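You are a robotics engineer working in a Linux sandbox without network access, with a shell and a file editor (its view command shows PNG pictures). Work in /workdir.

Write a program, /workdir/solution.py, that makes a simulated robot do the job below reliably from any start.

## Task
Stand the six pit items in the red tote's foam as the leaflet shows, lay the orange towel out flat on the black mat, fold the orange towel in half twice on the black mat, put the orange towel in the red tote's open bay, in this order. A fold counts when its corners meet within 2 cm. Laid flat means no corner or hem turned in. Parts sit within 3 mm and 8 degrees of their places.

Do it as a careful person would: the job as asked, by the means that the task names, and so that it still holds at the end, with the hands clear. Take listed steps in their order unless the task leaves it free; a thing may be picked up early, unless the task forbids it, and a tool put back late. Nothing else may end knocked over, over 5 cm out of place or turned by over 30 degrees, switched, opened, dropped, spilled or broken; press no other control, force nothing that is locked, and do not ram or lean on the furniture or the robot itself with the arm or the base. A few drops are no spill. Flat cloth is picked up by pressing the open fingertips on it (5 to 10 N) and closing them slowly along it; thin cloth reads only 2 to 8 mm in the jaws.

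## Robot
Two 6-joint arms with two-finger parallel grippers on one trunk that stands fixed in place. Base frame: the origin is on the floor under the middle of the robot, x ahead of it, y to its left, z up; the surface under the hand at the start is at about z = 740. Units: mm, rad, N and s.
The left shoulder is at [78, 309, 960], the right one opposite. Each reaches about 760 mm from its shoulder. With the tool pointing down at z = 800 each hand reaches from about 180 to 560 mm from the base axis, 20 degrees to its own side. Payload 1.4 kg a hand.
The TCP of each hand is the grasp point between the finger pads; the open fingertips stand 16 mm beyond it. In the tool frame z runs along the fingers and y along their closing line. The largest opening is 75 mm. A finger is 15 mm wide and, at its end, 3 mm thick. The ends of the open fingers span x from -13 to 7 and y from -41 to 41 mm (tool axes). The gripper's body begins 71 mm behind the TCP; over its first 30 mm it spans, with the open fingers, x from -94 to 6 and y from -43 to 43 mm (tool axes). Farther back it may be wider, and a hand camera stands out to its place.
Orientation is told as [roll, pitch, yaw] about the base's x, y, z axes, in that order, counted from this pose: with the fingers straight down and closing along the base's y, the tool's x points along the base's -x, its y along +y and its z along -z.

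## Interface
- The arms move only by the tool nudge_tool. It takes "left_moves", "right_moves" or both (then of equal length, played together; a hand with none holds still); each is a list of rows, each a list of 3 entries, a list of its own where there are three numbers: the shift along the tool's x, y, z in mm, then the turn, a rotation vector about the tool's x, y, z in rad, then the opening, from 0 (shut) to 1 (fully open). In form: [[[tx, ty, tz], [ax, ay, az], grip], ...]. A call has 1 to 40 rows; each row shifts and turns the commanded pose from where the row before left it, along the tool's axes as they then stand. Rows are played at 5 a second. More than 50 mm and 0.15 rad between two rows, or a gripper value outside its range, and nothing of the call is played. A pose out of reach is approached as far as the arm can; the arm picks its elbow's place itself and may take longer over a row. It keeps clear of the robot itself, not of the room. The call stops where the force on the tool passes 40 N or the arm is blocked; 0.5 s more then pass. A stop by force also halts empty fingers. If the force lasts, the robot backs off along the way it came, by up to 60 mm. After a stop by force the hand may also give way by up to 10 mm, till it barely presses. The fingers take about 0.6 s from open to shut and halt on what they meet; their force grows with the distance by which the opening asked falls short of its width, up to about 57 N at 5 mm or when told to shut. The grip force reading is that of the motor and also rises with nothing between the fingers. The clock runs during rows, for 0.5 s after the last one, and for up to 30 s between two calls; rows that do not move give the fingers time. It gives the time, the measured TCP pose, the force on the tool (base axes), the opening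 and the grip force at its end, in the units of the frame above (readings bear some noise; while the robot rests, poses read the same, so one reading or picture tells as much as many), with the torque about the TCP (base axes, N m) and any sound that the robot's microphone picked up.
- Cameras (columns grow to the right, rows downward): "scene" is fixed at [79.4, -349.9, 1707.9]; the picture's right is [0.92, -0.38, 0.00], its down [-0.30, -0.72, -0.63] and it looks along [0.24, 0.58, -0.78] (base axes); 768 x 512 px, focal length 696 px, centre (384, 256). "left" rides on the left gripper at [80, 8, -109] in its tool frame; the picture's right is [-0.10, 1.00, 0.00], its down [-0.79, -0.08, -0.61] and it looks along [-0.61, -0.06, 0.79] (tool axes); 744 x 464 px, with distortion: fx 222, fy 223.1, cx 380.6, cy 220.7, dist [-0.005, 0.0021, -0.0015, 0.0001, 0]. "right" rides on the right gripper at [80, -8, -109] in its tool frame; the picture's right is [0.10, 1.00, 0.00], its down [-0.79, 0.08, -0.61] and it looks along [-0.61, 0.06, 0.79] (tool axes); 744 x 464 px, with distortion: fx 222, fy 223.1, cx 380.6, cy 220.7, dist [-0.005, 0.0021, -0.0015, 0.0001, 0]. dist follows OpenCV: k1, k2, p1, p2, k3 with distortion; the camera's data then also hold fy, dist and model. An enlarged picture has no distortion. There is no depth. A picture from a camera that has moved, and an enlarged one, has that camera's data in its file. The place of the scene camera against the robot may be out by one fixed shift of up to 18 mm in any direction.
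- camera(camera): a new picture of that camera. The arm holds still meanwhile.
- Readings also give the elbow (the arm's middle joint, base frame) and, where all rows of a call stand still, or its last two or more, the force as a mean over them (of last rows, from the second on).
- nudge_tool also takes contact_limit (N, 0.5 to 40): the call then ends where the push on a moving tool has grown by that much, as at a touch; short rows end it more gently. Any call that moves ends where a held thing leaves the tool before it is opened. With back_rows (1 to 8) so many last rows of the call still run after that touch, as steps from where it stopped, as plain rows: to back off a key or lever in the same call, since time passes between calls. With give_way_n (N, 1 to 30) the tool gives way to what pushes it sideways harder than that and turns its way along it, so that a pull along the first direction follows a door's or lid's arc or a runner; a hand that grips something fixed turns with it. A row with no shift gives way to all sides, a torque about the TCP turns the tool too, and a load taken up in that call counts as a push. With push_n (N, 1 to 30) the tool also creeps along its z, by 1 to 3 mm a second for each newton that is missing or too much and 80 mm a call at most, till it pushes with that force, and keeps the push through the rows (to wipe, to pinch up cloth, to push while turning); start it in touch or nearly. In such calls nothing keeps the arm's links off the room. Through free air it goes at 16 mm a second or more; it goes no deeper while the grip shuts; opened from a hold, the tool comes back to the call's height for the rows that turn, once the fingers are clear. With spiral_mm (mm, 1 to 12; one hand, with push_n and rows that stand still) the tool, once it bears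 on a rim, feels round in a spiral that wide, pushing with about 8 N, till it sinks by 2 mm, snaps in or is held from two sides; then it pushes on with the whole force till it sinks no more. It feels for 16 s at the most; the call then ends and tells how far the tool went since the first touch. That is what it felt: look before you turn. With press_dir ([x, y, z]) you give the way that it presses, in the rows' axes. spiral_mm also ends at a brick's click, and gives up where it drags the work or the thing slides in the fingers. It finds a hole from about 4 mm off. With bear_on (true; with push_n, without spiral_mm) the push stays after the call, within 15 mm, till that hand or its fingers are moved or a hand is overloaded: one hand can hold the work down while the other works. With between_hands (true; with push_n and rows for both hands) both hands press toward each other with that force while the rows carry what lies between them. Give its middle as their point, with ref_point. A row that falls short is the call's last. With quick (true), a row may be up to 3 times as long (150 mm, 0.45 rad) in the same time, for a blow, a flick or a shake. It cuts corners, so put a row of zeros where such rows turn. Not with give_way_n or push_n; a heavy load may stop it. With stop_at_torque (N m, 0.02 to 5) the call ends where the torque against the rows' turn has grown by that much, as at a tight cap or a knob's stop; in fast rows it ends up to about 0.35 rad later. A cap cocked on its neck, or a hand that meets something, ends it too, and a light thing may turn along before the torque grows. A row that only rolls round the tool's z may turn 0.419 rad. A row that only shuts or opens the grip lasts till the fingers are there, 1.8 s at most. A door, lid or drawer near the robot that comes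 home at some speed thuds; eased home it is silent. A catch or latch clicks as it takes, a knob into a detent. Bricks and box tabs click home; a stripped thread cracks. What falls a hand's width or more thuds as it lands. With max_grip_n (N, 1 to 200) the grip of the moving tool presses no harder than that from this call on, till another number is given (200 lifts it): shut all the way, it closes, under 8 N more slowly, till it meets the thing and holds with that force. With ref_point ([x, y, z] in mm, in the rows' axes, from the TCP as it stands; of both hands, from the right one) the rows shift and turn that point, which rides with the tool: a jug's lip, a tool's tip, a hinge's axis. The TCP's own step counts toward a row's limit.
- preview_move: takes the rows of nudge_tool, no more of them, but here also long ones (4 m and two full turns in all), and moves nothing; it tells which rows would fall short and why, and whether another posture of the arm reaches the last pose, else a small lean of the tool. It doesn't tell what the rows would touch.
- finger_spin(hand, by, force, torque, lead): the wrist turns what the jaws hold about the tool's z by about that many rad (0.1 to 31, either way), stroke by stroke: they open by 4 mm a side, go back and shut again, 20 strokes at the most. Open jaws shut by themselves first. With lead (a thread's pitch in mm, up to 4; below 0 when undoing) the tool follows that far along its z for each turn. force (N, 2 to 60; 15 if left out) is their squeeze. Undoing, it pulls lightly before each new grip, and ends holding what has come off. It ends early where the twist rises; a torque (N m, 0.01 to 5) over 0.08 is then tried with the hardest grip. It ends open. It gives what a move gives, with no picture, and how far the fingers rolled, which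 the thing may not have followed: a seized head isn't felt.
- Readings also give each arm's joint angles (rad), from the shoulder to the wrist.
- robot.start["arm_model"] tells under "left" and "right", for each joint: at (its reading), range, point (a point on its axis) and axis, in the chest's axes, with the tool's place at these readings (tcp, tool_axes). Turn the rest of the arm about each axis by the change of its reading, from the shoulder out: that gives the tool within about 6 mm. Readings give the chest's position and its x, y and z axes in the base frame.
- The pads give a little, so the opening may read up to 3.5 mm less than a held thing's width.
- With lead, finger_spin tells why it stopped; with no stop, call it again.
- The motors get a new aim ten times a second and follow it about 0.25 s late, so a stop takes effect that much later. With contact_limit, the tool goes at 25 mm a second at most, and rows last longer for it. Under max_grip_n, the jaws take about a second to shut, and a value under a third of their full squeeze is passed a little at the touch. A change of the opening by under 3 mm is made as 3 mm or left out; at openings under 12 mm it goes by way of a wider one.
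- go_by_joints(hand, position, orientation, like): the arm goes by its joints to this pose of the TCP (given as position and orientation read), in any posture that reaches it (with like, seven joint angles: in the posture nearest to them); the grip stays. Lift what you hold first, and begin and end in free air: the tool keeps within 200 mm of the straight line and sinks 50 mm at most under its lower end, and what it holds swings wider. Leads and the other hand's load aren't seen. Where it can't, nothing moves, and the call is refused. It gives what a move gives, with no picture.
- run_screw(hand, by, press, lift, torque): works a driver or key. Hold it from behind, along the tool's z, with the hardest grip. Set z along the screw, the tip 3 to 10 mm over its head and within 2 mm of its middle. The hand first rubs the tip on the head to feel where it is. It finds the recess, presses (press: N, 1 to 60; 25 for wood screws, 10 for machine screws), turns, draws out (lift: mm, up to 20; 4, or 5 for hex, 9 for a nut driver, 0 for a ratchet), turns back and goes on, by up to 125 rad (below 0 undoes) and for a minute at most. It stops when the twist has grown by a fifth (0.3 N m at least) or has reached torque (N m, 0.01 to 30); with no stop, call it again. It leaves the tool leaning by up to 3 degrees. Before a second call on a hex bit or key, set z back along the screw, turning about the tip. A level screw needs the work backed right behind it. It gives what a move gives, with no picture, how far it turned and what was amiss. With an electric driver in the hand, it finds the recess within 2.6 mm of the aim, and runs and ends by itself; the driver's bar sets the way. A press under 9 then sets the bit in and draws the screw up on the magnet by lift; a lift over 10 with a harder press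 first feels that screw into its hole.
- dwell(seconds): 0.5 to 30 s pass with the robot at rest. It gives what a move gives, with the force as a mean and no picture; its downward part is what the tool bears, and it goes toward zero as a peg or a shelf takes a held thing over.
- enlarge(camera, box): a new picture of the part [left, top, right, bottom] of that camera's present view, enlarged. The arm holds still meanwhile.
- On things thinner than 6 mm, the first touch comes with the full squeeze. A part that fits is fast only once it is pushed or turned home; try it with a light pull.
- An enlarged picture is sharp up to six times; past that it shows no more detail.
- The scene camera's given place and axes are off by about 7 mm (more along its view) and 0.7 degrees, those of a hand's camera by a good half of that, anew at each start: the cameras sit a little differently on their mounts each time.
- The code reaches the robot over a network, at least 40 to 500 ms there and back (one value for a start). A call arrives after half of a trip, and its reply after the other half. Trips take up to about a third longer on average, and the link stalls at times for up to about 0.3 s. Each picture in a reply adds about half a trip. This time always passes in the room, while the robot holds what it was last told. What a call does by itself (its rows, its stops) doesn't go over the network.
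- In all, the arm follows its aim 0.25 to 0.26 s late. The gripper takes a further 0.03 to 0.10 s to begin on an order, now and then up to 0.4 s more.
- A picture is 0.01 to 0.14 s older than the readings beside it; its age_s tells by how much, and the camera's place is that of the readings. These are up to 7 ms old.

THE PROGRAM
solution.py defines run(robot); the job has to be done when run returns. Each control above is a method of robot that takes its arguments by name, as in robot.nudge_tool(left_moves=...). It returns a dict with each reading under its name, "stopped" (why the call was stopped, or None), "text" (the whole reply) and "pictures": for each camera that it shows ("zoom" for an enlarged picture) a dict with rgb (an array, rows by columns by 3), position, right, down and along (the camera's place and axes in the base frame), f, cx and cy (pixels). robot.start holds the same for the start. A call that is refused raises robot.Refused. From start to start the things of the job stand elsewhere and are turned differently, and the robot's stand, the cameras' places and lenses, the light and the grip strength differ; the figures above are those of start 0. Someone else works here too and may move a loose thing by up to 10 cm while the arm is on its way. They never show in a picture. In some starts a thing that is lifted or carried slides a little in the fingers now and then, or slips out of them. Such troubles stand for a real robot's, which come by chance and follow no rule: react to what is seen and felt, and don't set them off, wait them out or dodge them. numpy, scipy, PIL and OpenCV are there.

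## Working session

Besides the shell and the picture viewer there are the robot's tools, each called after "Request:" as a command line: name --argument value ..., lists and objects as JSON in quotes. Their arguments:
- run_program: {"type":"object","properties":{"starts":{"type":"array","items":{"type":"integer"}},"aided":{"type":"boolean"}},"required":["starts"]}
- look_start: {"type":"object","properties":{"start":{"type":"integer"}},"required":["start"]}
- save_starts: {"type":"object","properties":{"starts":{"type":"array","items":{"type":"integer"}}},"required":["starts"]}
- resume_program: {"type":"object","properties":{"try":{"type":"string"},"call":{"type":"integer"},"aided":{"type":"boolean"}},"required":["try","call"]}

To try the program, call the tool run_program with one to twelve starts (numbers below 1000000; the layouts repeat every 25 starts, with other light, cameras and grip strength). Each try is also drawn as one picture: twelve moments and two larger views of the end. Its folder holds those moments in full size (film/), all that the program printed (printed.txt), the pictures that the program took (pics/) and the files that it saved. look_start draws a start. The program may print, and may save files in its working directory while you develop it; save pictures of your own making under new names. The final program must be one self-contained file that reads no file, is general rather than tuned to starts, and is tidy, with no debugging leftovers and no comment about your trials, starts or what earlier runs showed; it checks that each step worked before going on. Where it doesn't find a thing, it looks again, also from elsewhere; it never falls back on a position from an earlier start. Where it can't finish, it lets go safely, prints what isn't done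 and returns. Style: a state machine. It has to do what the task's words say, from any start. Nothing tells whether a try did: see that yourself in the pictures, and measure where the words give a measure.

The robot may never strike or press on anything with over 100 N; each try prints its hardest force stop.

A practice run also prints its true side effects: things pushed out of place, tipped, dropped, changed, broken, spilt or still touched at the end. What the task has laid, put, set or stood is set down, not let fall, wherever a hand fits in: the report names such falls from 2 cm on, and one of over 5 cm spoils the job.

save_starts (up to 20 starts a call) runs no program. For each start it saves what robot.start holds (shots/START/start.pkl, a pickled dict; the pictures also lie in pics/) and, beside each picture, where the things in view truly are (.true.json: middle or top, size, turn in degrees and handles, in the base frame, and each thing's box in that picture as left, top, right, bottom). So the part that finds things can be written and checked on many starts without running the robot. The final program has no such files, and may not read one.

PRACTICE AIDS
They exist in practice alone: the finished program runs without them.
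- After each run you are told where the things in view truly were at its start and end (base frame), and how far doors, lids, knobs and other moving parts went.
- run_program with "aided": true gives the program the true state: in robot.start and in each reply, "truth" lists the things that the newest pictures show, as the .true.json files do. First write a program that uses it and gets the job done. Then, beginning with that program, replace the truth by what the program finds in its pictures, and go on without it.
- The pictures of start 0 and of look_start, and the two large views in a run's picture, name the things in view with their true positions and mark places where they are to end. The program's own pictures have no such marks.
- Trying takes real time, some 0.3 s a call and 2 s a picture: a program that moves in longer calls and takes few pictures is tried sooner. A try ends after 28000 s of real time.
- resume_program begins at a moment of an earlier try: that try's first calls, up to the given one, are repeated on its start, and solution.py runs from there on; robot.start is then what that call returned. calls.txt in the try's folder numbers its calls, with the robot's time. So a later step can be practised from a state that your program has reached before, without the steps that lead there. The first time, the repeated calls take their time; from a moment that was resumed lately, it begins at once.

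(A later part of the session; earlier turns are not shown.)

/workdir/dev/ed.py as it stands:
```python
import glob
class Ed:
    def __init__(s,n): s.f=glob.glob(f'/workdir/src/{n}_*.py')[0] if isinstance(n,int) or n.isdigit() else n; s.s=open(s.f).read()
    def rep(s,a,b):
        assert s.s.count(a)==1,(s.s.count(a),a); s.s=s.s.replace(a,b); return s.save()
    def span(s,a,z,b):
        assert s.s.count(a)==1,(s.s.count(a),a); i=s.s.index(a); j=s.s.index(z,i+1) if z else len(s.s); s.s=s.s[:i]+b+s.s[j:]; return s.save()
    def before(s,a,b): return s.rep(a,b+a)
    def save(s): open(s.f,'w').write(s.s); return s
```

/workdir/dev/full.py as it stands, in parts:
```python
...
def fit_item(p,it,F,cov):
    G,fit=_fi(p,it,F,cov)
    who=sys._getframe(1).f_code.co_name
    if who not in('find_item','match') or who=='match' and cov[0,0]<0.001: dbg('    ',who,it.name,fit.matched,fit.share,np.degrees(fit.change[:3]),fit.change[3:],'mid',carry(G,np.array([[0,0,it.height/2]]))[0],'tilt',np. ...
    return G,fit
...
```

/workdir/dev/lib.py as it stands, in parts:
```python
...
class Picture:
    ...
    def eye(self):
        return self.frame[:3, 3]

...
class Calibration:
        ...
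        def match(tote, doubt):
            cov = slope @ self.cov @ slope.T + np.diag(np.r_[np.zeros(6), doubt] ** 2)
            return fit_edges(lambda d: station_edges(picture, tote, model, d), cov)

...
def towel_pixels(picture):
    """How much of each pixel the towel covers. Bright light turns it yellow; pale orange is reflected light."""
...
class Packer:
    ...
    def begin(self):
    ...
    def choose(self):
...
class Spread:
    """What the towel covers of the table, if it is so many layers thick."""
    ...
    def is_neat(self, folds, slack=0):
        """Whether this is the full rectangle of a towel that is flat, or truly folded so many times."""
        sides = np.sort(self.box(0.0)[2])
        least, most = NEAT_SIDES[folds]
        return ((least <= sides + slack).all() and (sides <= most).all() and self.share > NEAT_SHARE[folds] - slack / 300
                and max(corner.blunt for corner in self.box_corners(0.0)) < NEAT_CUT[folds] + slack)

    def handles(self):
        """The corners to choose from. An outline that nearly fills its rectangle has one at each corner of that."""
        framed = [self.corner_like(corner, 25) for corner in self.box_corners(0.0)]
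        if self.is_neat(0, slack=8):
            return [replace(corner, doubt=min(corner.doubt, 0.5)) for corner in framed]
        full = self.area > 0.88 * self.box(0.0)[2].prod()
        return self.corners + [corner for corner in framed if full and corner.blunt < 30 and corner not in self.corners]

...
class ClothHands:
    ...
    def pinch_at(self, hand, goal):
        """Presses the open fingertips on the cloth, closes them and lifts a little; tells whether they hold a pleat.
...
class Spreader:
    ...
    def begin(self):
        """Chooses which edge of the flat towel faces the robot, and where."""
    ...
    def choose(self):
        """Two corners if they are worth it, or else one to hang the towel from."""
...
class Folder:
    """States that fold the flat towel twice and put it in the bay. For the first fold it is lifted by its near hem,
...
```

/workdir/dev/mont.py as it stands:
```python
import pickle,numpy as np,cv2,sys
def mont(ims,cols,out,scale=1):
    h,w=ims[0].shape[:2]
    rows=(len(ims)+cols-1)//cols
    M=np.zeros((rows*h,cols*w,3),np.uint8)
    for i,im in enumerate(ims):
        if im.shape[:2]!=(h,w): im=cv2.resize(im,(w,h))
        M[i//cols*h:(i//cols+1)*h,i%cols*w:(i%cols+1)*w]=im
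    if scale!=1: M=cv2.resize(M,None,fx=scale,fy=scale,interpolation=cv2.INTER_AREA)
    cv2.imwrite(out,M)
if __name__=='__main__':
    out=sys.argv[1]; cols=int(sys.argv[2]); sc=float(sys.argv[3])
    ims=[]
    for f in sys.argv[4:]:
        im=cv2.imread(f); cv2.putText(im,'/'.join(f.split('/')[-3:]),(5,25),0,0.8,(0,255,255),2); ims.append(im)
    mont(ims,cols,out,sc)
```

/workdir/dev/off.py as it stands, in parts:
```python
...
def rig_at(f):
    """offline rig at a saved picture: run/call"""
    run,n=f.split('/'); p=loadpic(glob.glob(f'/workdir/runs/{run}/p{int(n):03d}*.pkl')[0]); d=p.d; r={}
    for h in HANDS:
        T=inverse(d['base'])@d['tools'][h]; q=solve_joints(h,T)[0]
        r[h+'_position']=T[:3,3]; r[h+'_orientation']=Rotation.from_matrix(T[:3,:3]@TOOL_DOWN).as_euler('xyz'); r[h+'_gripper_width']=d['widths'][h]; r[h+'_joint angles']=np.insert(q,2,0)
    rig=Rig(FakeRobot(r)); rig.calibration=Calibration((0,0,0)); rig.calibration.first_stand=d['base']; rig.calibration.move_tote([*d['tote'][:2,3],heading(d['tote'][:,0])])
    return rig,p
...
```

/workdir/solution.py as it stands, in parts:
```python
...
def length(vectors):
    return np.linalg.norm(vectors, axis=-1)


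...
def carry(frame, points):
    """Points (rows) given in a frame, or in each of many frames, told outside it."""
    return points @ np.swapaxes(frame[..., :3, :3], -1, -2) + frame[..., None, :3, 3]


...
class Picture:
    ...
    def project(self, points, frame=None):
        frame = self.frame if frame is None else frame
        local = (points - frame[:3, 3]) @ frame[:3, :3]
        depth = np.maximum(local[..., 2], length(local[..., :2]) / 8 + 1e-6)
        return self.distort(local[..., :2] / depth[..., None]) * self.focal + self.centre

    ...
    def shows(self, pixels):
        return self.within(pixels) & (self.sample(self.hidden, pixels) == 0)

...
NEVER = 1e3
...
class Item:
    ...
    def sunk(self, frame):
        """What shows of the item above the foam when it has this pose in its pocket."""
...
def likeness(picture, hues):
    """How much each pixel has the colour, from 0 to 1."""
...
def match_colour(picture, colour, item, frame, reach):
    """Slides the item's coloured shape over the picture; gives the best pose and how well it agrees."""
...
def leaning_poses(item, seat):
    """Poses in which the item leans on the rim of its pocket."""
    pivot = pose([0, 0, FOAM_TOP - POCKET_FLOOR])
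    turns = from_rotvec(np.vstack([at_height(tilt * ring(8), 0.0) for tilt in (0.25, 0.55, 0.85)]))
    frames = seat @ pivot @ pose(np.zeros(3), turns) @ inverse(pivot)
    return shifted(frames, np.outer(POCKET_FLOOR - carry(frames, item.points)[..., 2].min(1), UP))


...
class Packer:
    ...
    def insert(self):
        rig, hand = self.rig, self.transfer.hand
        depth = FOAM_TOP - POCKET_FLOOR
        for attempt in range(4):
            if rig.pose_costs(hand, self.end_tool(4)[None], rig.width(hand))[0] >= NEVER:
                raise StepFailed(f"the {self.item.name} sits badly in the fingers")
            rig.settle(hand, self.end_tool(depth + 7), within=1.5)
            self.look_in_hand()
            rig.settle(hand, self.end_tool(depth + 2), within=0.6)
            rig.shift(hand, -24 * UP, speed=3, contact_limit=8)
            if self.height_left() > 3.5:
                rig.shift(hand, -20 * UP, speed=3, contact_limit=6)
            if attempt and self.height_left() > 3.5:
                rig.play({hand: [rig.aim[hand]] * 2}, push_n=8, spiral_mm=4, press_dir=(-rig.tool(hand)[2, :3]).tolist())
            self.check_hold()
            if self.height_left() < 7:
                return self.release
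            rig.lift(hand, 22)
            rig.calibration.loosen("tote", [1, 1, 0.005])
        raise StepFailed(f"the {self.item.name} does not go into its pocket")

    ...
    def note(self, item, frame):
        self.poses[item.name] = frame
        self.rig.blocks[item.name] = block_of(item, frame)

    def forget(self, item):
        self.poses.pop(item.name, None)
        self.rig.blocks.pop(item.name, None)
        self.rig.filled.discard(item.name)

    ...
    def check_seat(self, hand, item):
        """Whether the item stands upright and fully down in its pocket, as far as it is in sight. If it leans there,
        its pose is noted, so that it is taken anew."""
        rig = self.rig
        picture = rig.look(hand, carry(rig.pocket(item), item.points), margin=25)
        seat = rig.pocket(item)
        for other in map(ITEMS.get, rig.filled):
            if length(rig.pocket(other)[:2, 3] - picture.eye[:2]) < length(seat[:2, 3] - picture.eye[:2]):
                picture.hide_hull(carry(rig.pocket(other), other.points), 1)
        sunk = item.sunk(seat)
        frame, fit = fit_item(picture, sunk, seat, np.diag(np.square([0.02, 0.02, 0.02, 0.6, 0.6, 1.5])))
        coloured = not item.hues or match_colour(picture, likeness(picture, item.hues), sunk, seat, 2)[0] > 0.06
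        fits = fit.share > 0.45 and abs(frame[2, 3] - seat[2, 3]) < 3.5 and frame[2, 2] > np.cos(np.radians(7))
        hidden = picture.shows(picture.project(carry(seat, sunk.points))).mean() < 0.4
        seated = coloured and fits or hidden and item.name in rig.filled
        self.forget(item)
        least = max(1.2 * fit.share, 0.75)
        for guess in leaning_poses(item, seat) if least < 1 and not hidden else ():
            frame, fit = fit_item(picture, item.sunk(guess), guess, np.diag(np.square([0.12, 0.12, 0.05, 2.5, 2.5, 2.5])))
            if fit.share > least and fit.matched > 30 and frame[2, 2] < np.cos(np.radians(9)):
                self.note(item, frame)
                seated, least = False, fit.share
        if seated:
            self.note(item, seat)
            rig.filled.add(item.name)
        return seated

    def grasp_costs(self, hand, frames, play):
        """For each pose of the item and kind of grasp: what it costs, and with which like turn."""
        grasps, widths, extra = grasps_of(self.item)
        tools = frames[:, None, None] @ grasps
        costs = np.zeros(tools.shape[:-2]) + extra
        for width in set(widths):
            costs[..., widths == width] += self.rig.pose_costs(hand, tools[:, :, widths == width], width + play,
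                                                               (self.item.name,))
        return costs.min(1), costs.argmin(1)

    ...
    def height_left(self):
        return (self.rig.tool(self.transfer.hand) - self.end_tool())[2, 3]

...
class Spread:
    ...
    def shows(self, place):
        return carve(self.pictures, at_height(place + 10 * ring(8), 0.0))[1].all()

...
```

```bash
cd /workdir/dev; cat > t_seat3.py <<'EOF'
import re,glob,numpy as np
num=lambda s:np.array([float(x) for x in re.findall(r'-?\d+\.?\d*',s)])
Z={'yellow oil bottle':51,'blue cleaner bottle':48,'clear wheel tube':36,'green battery tin':29,'purple step gauge':26,'pink grease pot':29}
n=0
for f in sorted(glob.glob('../runs/0[78]*/log.txt')):
    groups=[];last=False
    for i,l in enumerate(open(f)):
        m=re.match(r'\s+check_seat ([a-z ]+) (\d+) ([\d.]+) \[(.*?)\] \[(.*?)\] mid \[(.*?)\] tilt ([\d.]+) \(array\(\[(.*?)\]\), (.*?), (\d+)\)',l)
        if m:
            if not last: groups.append([])
            groups[-1].append((m[1],int(m[2]),float(m[3]),num(m[4]),num(m[5]),num(m[6]),float(m[7]),num(m[8]),int(m[10]),i))
        last=bool(m)
    for g in groups:
        n+=1
        name,mt,sh,rot,ch,mid,tilt,tr,tt,i=g[0]
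        ok=abs(tr[2]-Z[name])<2 and tt<3
        seat=mid-ch
        least=max(1.2*sh,0.75)
        c=[x for x in g[1:] if x[2]>least and x[1]>30]
        b=max(c,key=lambda x:x[2]) if c else None
        if not ok or b: print(f[8:-8],i,name,'TRUE_OK' if ok else f'BAD z{tr[2]-Z[name]} t{tt}',mt,sh,'dz',ch[2],'|',*(() if not b else (b[1],b[2],'d',(b[5]-seat).round(1),np.linalg.norm(b[5]-seat).round(1),'tilt',b[6])))
print(n)
EOF
python3 t_seat3.py
```

```text
074_start31 296 purple step gauge BAD z2.0 t1 54 0.93 dz -0.49 |
074_start31 348 blue cleaner bottle BAD z2.0 t1 50 0.81 dz -1.5 |
074_start31 399 yellow oil bottle BAD z2.0 t1 56 0.78 dz -0.04 |
074_start31 534 blue cleaner bottle BAD z2.0 t1 58 0.92 dz 0.09 |
074_start31 546 purple step gauge BAD z2.0 t1 56 0.72 dz -0.71 |
074_start31 549 yellow oil bottle BAD z2.0 t1 57 0.8 dz -0.57 |
074_start38 208 purple step gauge BAD z-12.0 t0 59 0.66 dz 2.38 |
074_start38 260 blue cleaner bottle BAD z2.0 t1 52 0.84 dz -0.81 |
074_start38 311 yellow oil bottle BAD z2.0 t1 61 0.8 dz 0.27 |
074_start38 456 blue cleaner bottle BAD z2.0 t1 59 0.89 dz -0.16 |
074_start38 468 purple step gauge BAD z-12.0 t0 62 0.83 dz -1.34 |
074_start38 471 yellow oil bottle BAD z2.0 t1 46 0.9 dz -1.09 |
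075_start50 211 blue cleaner bottle BAD z-14.0 t0 15 0.23 dz 0.29 |
075_start56 269 purple step gauge BAD z2.0 t1 72 0.96 dz -0.14 |
075_start56 322 blue cleaner bottle BAD z2.0 t1 55 0.8 dz -0.17 |
075_start56 375 yellow oil bottle BAD z2.0 t1 53 0.72 dz 0.12 |
075_start56 454 green battery tin BAD z7.0 t14 60 0.76 dz 1.31 |
075_start56 512 blue cleaner bottle BAD z2.0 t1 48 0.79 dz -0.97 |
075_start56 518 green battery tin BAD z7.0 t14 39 0.59 dz 2.16 |
075_start56 521 pink grease pot BAD z5.0 t49 20 0.27 dz 0.34 |
075_start56 524 purple step gauge BAD z2.0 t1 57 0.76 dz 0.87 |
075_start56 527 yellow oil bottle BAD z2.0 t1 63 0.84 dz -0.55 |
075_start56 535 pink grease pot BAD z5.0 t49 17 0.39 dz -0.43 |
075_start56 613 pink grease pot BAD z5.0 t49 10 0.24 dz -0.46 |
075_start56 694 blue cleaner bottle BAD z2.0 t1 42 0.67 dz -0.45 |
075_start56 700 green battery tin BAD z7.0 t14 64 0.63 dz 0.27 |
075_start56 703 purple step gauge BAD z2.0 t1 75 0.95 dz 0.31 |
075_start56 706 yellow oil bottle BAD z2.0 t1 52 0.73 dz 0.17 |
075_start63 230 purple step gauge BAD z2.0 t1 52 0.96 dz -0.36 |
075_start63 281 blue cleaner bottle BAD z2.0 t1 51 0.82 dz -1.2 |
075_start63 336 yellow oil bottle BAD z2.0 t1 56 0.77 dz 0.02 |
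075_start63 476 blue cleaner bottle BAD z2.0 t1 47 0.71 dz -0.31 |
075_start63 488 purple step gauge BAD z2.0 t1 63 0.88 dz -0.82 |
075_start63 491 yellow oil bottle BAD z2.0 t1 40 0.78 dz -0.6 |
075_start65 438 blue cleaner bottle BAD z3.0 t17 29 0.44 dz -0.58 |
075_start65 461 blue cleaner bottle BAD z3.0 t17 32 0.51 dz -0.57 |
075_start65 469 blue cleaner bottle BAD z3.0 t17 26 0.38 dz -0.67 |
075_start65 492 blue cleaner bottle BAD z3.0 t17 42 0.58 dz -0.64 |
075_start65 500 blue cleaner bottle BAD z3.0 t17 28 0.42 dz -0.95 |
075_start65 523 blue cleaner bottle BAD z3.0 t17 28 0.43 dz 0.02 |
075_start65 597 blue cleaner bottle BAD z3.0 t17 27 0.42 dz -0.39 |
078_start56 28 blue cleaner bottle BAD z2.0 t1 51 0.85 dz 0.38 |
078_start56 34 green battery tin BAD z7.0 t14 44 0.53 dz 0.37 | 80 0.93 d [-0.5  3.   5.5] 6.3 tilt 13.49
078_start56 61 pink grease pot BAD z5.0 t49 19 0.26 dz -0.88 | 73 0.81 d [ 0.5 -6.   4.6] 7.5 tilt 47.62
078_start56 88 purple step gauge BAD z2.0 t1 68 0.92 dz -0.29 |
078_start56 91 yellow oil bottle BAD z2.0 t1 61 0.85 dz -0.02 |
078_start56 100 pink grease pot BAD z5.0 t49 14 0.23 dz 2.94 | 57 0.97 d [ 0.8 -6.8  5.8] 9.0 tilt 47.69
078_start56 334 green battery tin BAD z6.0 t14 49 0.64 dz -0.12 | 74 0.97 d [-0.1  3.   4.6] 5.5 tilt 9.4
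078_start56 408 blue cleaner bottle BAD z2.0 t1 45 0.71 dz -0.52 |
078_start56 465 purple step gauge BAD z2.0 t1 72 0.91 dz 0.87 |
078_start56 468 yellow oil bottle BAD z2.0 t1 56 0.79 dz -0.29 |
081_start81 345 purple step gauge BAD z2.0 t1 73 0.95 dz 0.68 |
081_start81 397 blue cleaner bottle BAD z2.0 t1 48 0.76 dz -1.25 |
081_start81 476 yellow oil bottle BAD z2.0 t1 49 0.67 dz 0.44 |
081_start81 689 blue cleaner bottle BAD z2.0 t1 46 0.73 dz -0.59 |
081_start81 725 purple step gauge BAD z2.0 t1 65 0.87 dz -1.09 |
081_start81 728 yellow oil bottle BAD z2.0 t1 54 0.76 dz -0.19 |
081_start84 288 purple step gauge BAD z2.0 t1 73 0.91 dz 0.53 |
081_start84 344 blue cleaner bottle BAD z2.0 t1 49 0.77 dz -1.21 |
081_start84 421 yellow oil bottle BAD z2.0 t1 58 0.78 dz 0.25 |
081_start84 616 blue cleaner bottle BAD z2.0 t1 56 0.89 dz -0.07 |
081_start84 625 purple step gauge BAD z2.0 t1 73 0.92 dz 0.5 |
081_start84 628 yellow oil bottle BAD z2.0 t1 54 0.77 dz -0.08 |
081_start85 396 purple step gauge TRUE_OK 72 0.76 dz 0.98 | 93 0.94 d [-0.1 -0.2  0.1] 0.2 tilt 3.36
081_start88 228 purple step gauge BAD z2.0 t1 50 0.91 dz 0.27 |
081_start88 280 blue cleaner bottle BAD z2.0 t1 54 0.84 dz -0.69 |
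081_start88 332 yellow oil bottle BAD z2.0 t1 66 0.9 dz 0.05 |
081_start88 484 blue cleaner bottle BAD z2.0 t1 54 0.82 dz 0.21 |
081_start88 544 purple step gauge BAD z2.0 t1 66 0.89 dz -0.66 |
081_start88 547 yellow oil bottle BAD z2.0 t1 43 0.75 dz -0.83 |
081_start96 547 purple step gauge TRUE_OK 59 0.76 dz 2.13 | 71 0.92 d [-0.4 -0.   2. ] 2.1 tilt 2.07
083_start104 471 purple step gauge TRUE_OK 45 0.47 dz -0.27 | 92 0.97 d [-0.3 -0.6  0.7] 1.0 tilt 1.62
083_start106 216 pink grease pot TRUE_OK 49 0.79 dz 0.61 | 61 0.97 d [ 1.7 -1.9  1.7] 3.1 tilt 0.55
083_start106 315 purple step gauge BAD z2.0 t1 59 0.91 dz -1.26 |
083_start106 368 blue cleaner bottle BAD z2.0 t1 49 0.79 dz -1.42 |
083_start106 446 yellow oil bottle BAD z2.0 t1 53 0.73 dz 0.15 |
083_start106 583 blue cleaner bottle BAD z2.0 t1 53 0.82 dz 0.32 |
083_start106 613 green battery tin TRUE_OK 34 0.79 dz -0.06 | 33 0.97 d [-3.2 -2.4 13.3] 13.9 tilt 23.66
083_start106 667 purple step gauge BAD z2.0 t1 69 0.86 dz 1.1 |
083_start106 670 yellow oil bottle BAD z2.0 t1 65 0.89 dz -0.31 |
083_start106 711 blue cleaner bottle BAD z2.0 t1 45 0.71 dz -0.08 |
083_start106 771 purple step gauge BAD z2.0 t1 74 0.94 dz 0.66 |
083_start106 774 yellow oil bottle BAD z2.0 t1 55 0.79 dz -0.36 |
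083_start107 451 purple step gauge TRUE_OK 54 0.7 dz 0.14 | 73 0.95 d [-0.8 -0.5  0.8] 1.2 tilt 1.41
083_start109 317 purple step gauge BAD z2.0 t1 53 0.9 dz -0.21 |
083_start109 370 blue cleaner bottle BAD z2.0 t1 53 0.83 dz -0.47 |
083_start109 444 yellow oil bottle BAD z2.0 t1 56 0.76 dz -0.28 |
083_start109 661 blue cleaner bottle BAD z2.0 t1 57 0.9 dz 0.37 |
083_start109 673 purple step gauge BAD z2.0 t1 68 0.91 dz -0.19 |
083_start109 676 yellow oil bottle BAD z2.0 t1 59 0.83 dz -0.62 |
083_start112 566 purple step gauge TRUE_OK 56 0.7 dz 0.43 | 78 0.99 d [ 0.  -0.4 -0.4] 0.6 tilt 1.35
083_start113 242 purple step gauge BAD z2.0 t1 54 1.0 dz -0.04 |
083_start113 293 blue cleaner bottle BAD z2.0 t1 50 0.81 dz -1.2 |
083_start113 372 yellow oil bottle BAD z2.0 t1 55 0.73 dz 0.53 |
083_start113 569 blue cleaner bottle BAD z2.0 t1 53 0.8 dz -0.08 |
083_start113 629 purple step gauge BAD z2.0 t1 54 0.72 dz -0.42 | 66 0.9 d [ 0.3 -0.1 -4.2] 4.2 tilt 3.82
083_start113 656 yellow oil bottle BAD z2.0 t1 30 0.73 dz -0.43 |
083_start115 444 purple step gauge TRUE_OK 53 0.75 dz -0.9 | 64 0.93 d [-0.1  0.5  2.5] 2.6 tilt 9.21
083_start121 138 purple step gauge BAD z7.0 t9 62 0.76 dz -2.56 | 77 0.99 d [-0.7  4.6  5.6] 7.2 tilt 7.09
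083_start121 516 purple step gauge BAD z7.0 t9 52 0.68 dz 0.41 | 70 0.88 d [-0.9  3.6  8. ] 8.8 tilt 6.96
539
```

```bash
cd /workdir/dev; cat > e_.py <<'EOF'
from ed import Ed
e=Ed(40)
e.span("        frame, fit = fit_item(picture, sunk, seat,","    def grasp_costs",'''        coloured = not item.hues or match_colour(picture, likeness(picture, item.hues), sunk, seat, 2)[0] > 0.06
        hidden = picture.shows(picture.project(carry(seat, sunk.points))).mean() < 0.4
        frame, upright = fit_item(picture, sunk, seat, np.diag(np.square([0.02, 0.02, 0.02, 0.6, 0.6, 1.5])))
        fit, least = upright, max(1.2 * upright.share, 0.75)
        for guess in leaning_poses(item, seat) if least < 1 and not hidden else ():
            trial_frame, trial = fit_item(picture, item.sunk(guess), guess, np.diag(np.square([0.12, 0.12, 0.05, 2.5, 2.5, 2.5])))
            if trial.share > max(least, fit.share) and trial.matched > max(1.15 * upright.matched, 30):
                frame, fit = trial_frame, trial
        down = length((frame - seat) @ [0, 0, item.height / 2, 1]) < 4.4 and frame[2, 2] > np.cos(np.radians(11))
        seated = coloured and fit.share > 0.45 and down or hidden and item.name in rig.filled
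        self.forget(item)
        if seated:
            self.note(item, seat)
            rig.filled.add(item.name)
        elif fit is not upright:
            self.note(item, frame)
        return seated

''')
e.rep("if attempt and self.height_left() > 3.5:","if 3.5 < self.height_left() < (NEVER if attempt else 7):")
EOF
python3 e_.py; python3 build.py ttrace.py full.py; python3 -m pyflakes ../solution.py 2>&1 | head; cat harness.py
```

```text
python3.13: No module named pyflakes
import sys, os, time, pickle, traceback, io
class Spy:
    def __init__(s, robot):
        s.r = robot; s.start = robot.start; s.Refused = robot.Refused; s.n = 0; s.truth = {}; s.t0=time.time(); s.rig=None
        s.upd(robot.start); s.log=open('log.txt','w',buffering=1)
    def upd(s, r):
        for t in r.get('truth') or []: s.truth[t['name']] = t
    def __getattr__(s, name):
        def f(**k):
            t = time.time(); r = getattr(s.r, name)(**k); s.n += 1; s.upd(r)
            o = f'  [{s.n}] {name} '
            for h in ('left','right'):
                if h+'_moves' in k and name=='nudge_tool':
                    o += f"{h[0]}x{len(k[h+'_moves'])} p{r[h+'_position']} F{r[h+'_wrist_force']} w{r[h+'_gripper_width']} g{r[h+'_grip_force']} "
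            o += ' '.join(f'{a}={b}' for a, b in k.items() if not a.endswith('_moves'))
            extra=[l for l in r['text'].split('\n') if not l.startswith(('left_','right_','time_s','chest','taken','enlarged','head pan')) and 'joints allow' not in l]
            s.log.write(o + f" t={r.get('time_s')} real={time.time()-t:.1f} {r['stopped'] or ''} {extra or ''}\n")
            return r
        return f
SPY=None
def dbg(*a): SPY.log.write(' '.join(str(np.round(x,2) if isinstance(x,(np.ndarray,float)) else x) for x in a)+'\n')
def keep(name,obj): pickle.dump(obj,open(name+'.pkl','wb'))
def picdump(p): return dict(camera=p.camera,rgb=p.rgb.astype(np.uint8),focal=p.focal,centre=p.centre,dist=p.dist,frame=p.frame,hidden=p.hidden,locked=p.locked)
def wtruth(name):
    if name not in SPY.truth or 'black mat' not in SPY.truth: return None
    m=SPY.truth['black mat']; W=inverse(flat_pose(m['top'][0],m['top'][1],np.radians(m['yaw']+90),742.)); t=SPY.truth[name]
    if 'own_corners' in t: return carry(W,np.array(t['own_corners'])).round(), t['lies_open']
    return carry(W,np.array([t['centre']]))[0].round(1), t['yaw']-m['yaw']-90, t['tilt']
_see=Calibration.see_station
def _see2(self,p,*a,**k):
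    f=_see(self,p,*a,**k)
    if SPY and SPY.n: dbg(f'     fix {p.camera} {f.matched} {f.share:.2f} d',np.degrees(f.change[:3]).round(1),f.change[3:6].round(1),'sd',np.sqrt(np.diag(f.cov))[3:6].round(1),'tote',self['tote'].round(2))
    return f
Calibration.see_station=_see2
_reg=Rig.register
def _reg2(self,p,*a,**k):
    _reg(self,p,*a,**k)
    d=picdump(p); d['covered']=cv2.imencode('.png',p.covered)[1]; d['truth']=dict(SPY.truth); d['base']=self.calibration.base
    d['tools']={h:self.tool(h) for h in HANDS}; d['widths']={h:self.width(h) for h in HANDS}; d['tote']=self.calibration.tote
    d['rgb']=cv2.imencode('.png',d['rgb'])[1]; d['hidden']=cv2.imencode('.png',d['hidden'])[1]
    keep(f'p{SPY.n:03d}_{p.camera}',d)
    return p
Rig.register=_reg2
_init=Rig.__init__
def _init2(self,robot): _init(self,robot); SPY.rig=self
Rig.__init__=_init2
def harness(fn):
    def run(robot):
        global SPY
        np.set_printoptions(suppress=True,linewidth=200)
        SPY = Spy(robot); out=sys.stdout; sys.stdout=SPY.log
        try: fn(SPY)
        except Exception: SPY.log.write(traceback.format_exc()); out.write(traceback.format_exc()[-200:])
        sys.stdout=out; [print(l.strip()[:150]) for l in open('log.txt') if l.startswith(('Setback','Not done','The pit'))]; print('real %.0f s'%(time.time()-SPY.t0))
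    return run
```

```bash
cd /workdir/dev; cat off.py | head -40; cat > t_sm.py <<'EOF'
from off import *
import glob
rig,p=rig_at('081_start93/343'); F=Folder(rig); C=F.cloth
p.orange=towel_pixels(p)
s=Spread([p]); print(s.share,s.is_neat(0),s.handles())
rig,p=rig_at('083_start107/192'); p.orange=towel_pixels(p); s=Spread([p]); print(s.share,s.is_neat(0),len(s.handles()))
F=Folder(rig); C=F.cloth; F.begin(); F.spreader.spread=s; print(F.spreader.choose())
C.poise=lambda *a:0
n=[0]
def play(aims,op=None,**k):
    n[0]+=1; print(len(aims['left']),op and np.round(op['left'])); rig.readings['left_gripper_width']=[0,30,4][n[0]]
    return 'the held thing left the tool' if n[0]==1 else None
rig.play=play
print(C.pinch_at('left',np.eye(4)))
EOF
python3 build.py; python3 t_sm.py; python3 build.py ttrace.py full.py
```

```text
import pickle,json,glob,time,sys
from lib import *
from mont import mont
np.set_printoptions(suppress=True,linewidth=200)
def wt(T,name):
    m=T['black mat']; W=inverse(flat_pose(m['top'][0],m['top'][1],np.radians(m['yaw']+90),742.)); t=T[name]
    if 'own_corners' in t: return carry(W,np.array(t['own_corners']))
    c=carry(W,np.array([t['centre']]))[0]; return flat_pose(c[0],c[1],np.radians(t['yaw']-m['yaw']-90),t['foot_top_z'][0]-742)
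class FakeRobot:
    Refused=ValueError
    def __init__(s,d): s.start=d
def start(s):
    import os
    fn=f'/tmp/st{s}.pkl'
    d=pickle.load(open(f'/workdir/shots/{s}/start.pkl','rb')); T={}
    for f in glob.glob(f'/workdir/shots/{s}/pics/*.true.json'):
        for t in json.load(open(f))['things']: T[t['name']]=t
    rig=Rig(FakeRobot(d)); pics=[Picture(d['pictures'][c],c) for c in('scene','left','right')]
    if os.path.exists(fn):
        rig.calibration,X=pickle.load(open(fn,'rb'))
        for p,x in zip(pics,X): p.frame,p.hidden,p.locked=x
        return rig,pics,T
    rig.calibrate(pics)
    pickle.dump((rig.calibration,[(p.frame,p.hidden,p.locked) for p in pics]),open(fn,'wb'))
    return rig,pics,T
def loadpic(f):
    d=pickle.load(open(f,'rb'))
    p=Picture(dict(rgb=cv2.imdecode(d['rgb'],1),f=d['focal'][0],fy=d['focal'][1],cx=d['centre'][0]+.5,cy=d['centre'][1]+.5,dist=d['dist'],right=[1,0,0],down=[0,1,0],along=[0,0,1],position=[0,0,0]),d['camera'])
    p.frame=d['frame']; p.hidden=cv2.imdecode(d['hidden'],0); p.locked=d['locked']; p.d=d; p.orange=towel_pixels(p); p.covered=cv2.imdecode(d['covered'],0) if 'covered' in d else cv2.dilate(p.hidden,np.ones((9,9)))
    add_bleached(p); return p
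def bgr(p): return np.ascontiguousarray(p.rgb[...,::-1].astype(np.uint8))
def rig_at(f):
    """offline rig at a saved picture: run/call"""
    run,n=f.split('/'); p=loadpic(glob.glob(f'/workdir/runs/{run}/p{int(n):03d}*.pkl')[0]); d=p.d; r={}
    for h in HANDS:
        T=inverse(d['base'])@d['tools'][h]; q=solve_joints(h,T)[0]
        r[h+'_position']=T[:3,3]; r[h+'_orientation']=Rotation.from_matrix(T[:3,:3]@TOOL_DOWN).as_euler('xyz'); r[h+'_gripper_width']=d['widths'][h]; r[h+'_joint angles']=np.insert(q,2,0)
    rig=Rig(FakeRobot(r)); rig.calibration=Calibration((0,0,0)); rig.calibration.first_stand=d['base']; rig.calibration.move_tote([*d['tote'][:2,3],heading(d['tote'][:,0])])
    return rig,p
def seat_all(rig,names=None):
0.9388125 False [Corner(place=array([-152.99998622, -187.81147471]), inward=np.float64(0.7296005965052679), angle=np.float64(1.6823940733737546), blunt=np.float64(2.159415908279272), doubt=np.float64(0.2924285042376886)), Corner(place=array([-144.64973341,  188.19353145]), inward=np.float64(-0.7975755648365546), angle=np.float64(1.6260757395963261), blunt=np.float64(0.7648422570577402), doubt=0.5), Corner(place=array([ 121.73598878, -209.98231917]), inward=np.float64(2.2925052482267856), angle=np.float64(1.48756775735957), blunt=np.float64(2.1191995041031877), doubt=0), Corner(place=array([127.1774394 , 192.50454445]), inward=np.float64(-2.3375934459474177), angle=np.float64(1.506038513238396), blunt=np.float64(1.2556305456579608), doubt=np.float64(0.03499678055565747))]
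0.19766964285714286 False 7
<bound method Spreader.trail of <lib.Spreader object at 0x7f3ce3d30f50>>
56 [52. 52. 52. 52. 52. 52. 52. 52. 52. 52. 52. 52. 52. 52. 52. 52. 52. 52. 52. 52. 52. 52. 52. 52. 52. 52. 52. 52. 52. 52. 52. 52. 52. 52. 52. 52. 52. 47. 43. 38. 33. 28. 24. 19. 14.  9.  5.  0.  0.
  0.  0.  0.  0.  0.  0.  0.]
48 [28. 28. 28. 28. 28. 28. 28. 28. 28. 28. 28. 28. 28. 28. 28. 28. 28. 28. 28. 28. 28. 28. 28. 28. 28. 28. 28. 28. 28. 28. 28. 28. 28. 28. 24. 19. 14.  9.  5.  0.  0.  0.  0.  0.  0.  0.  0.  0.]
True
```

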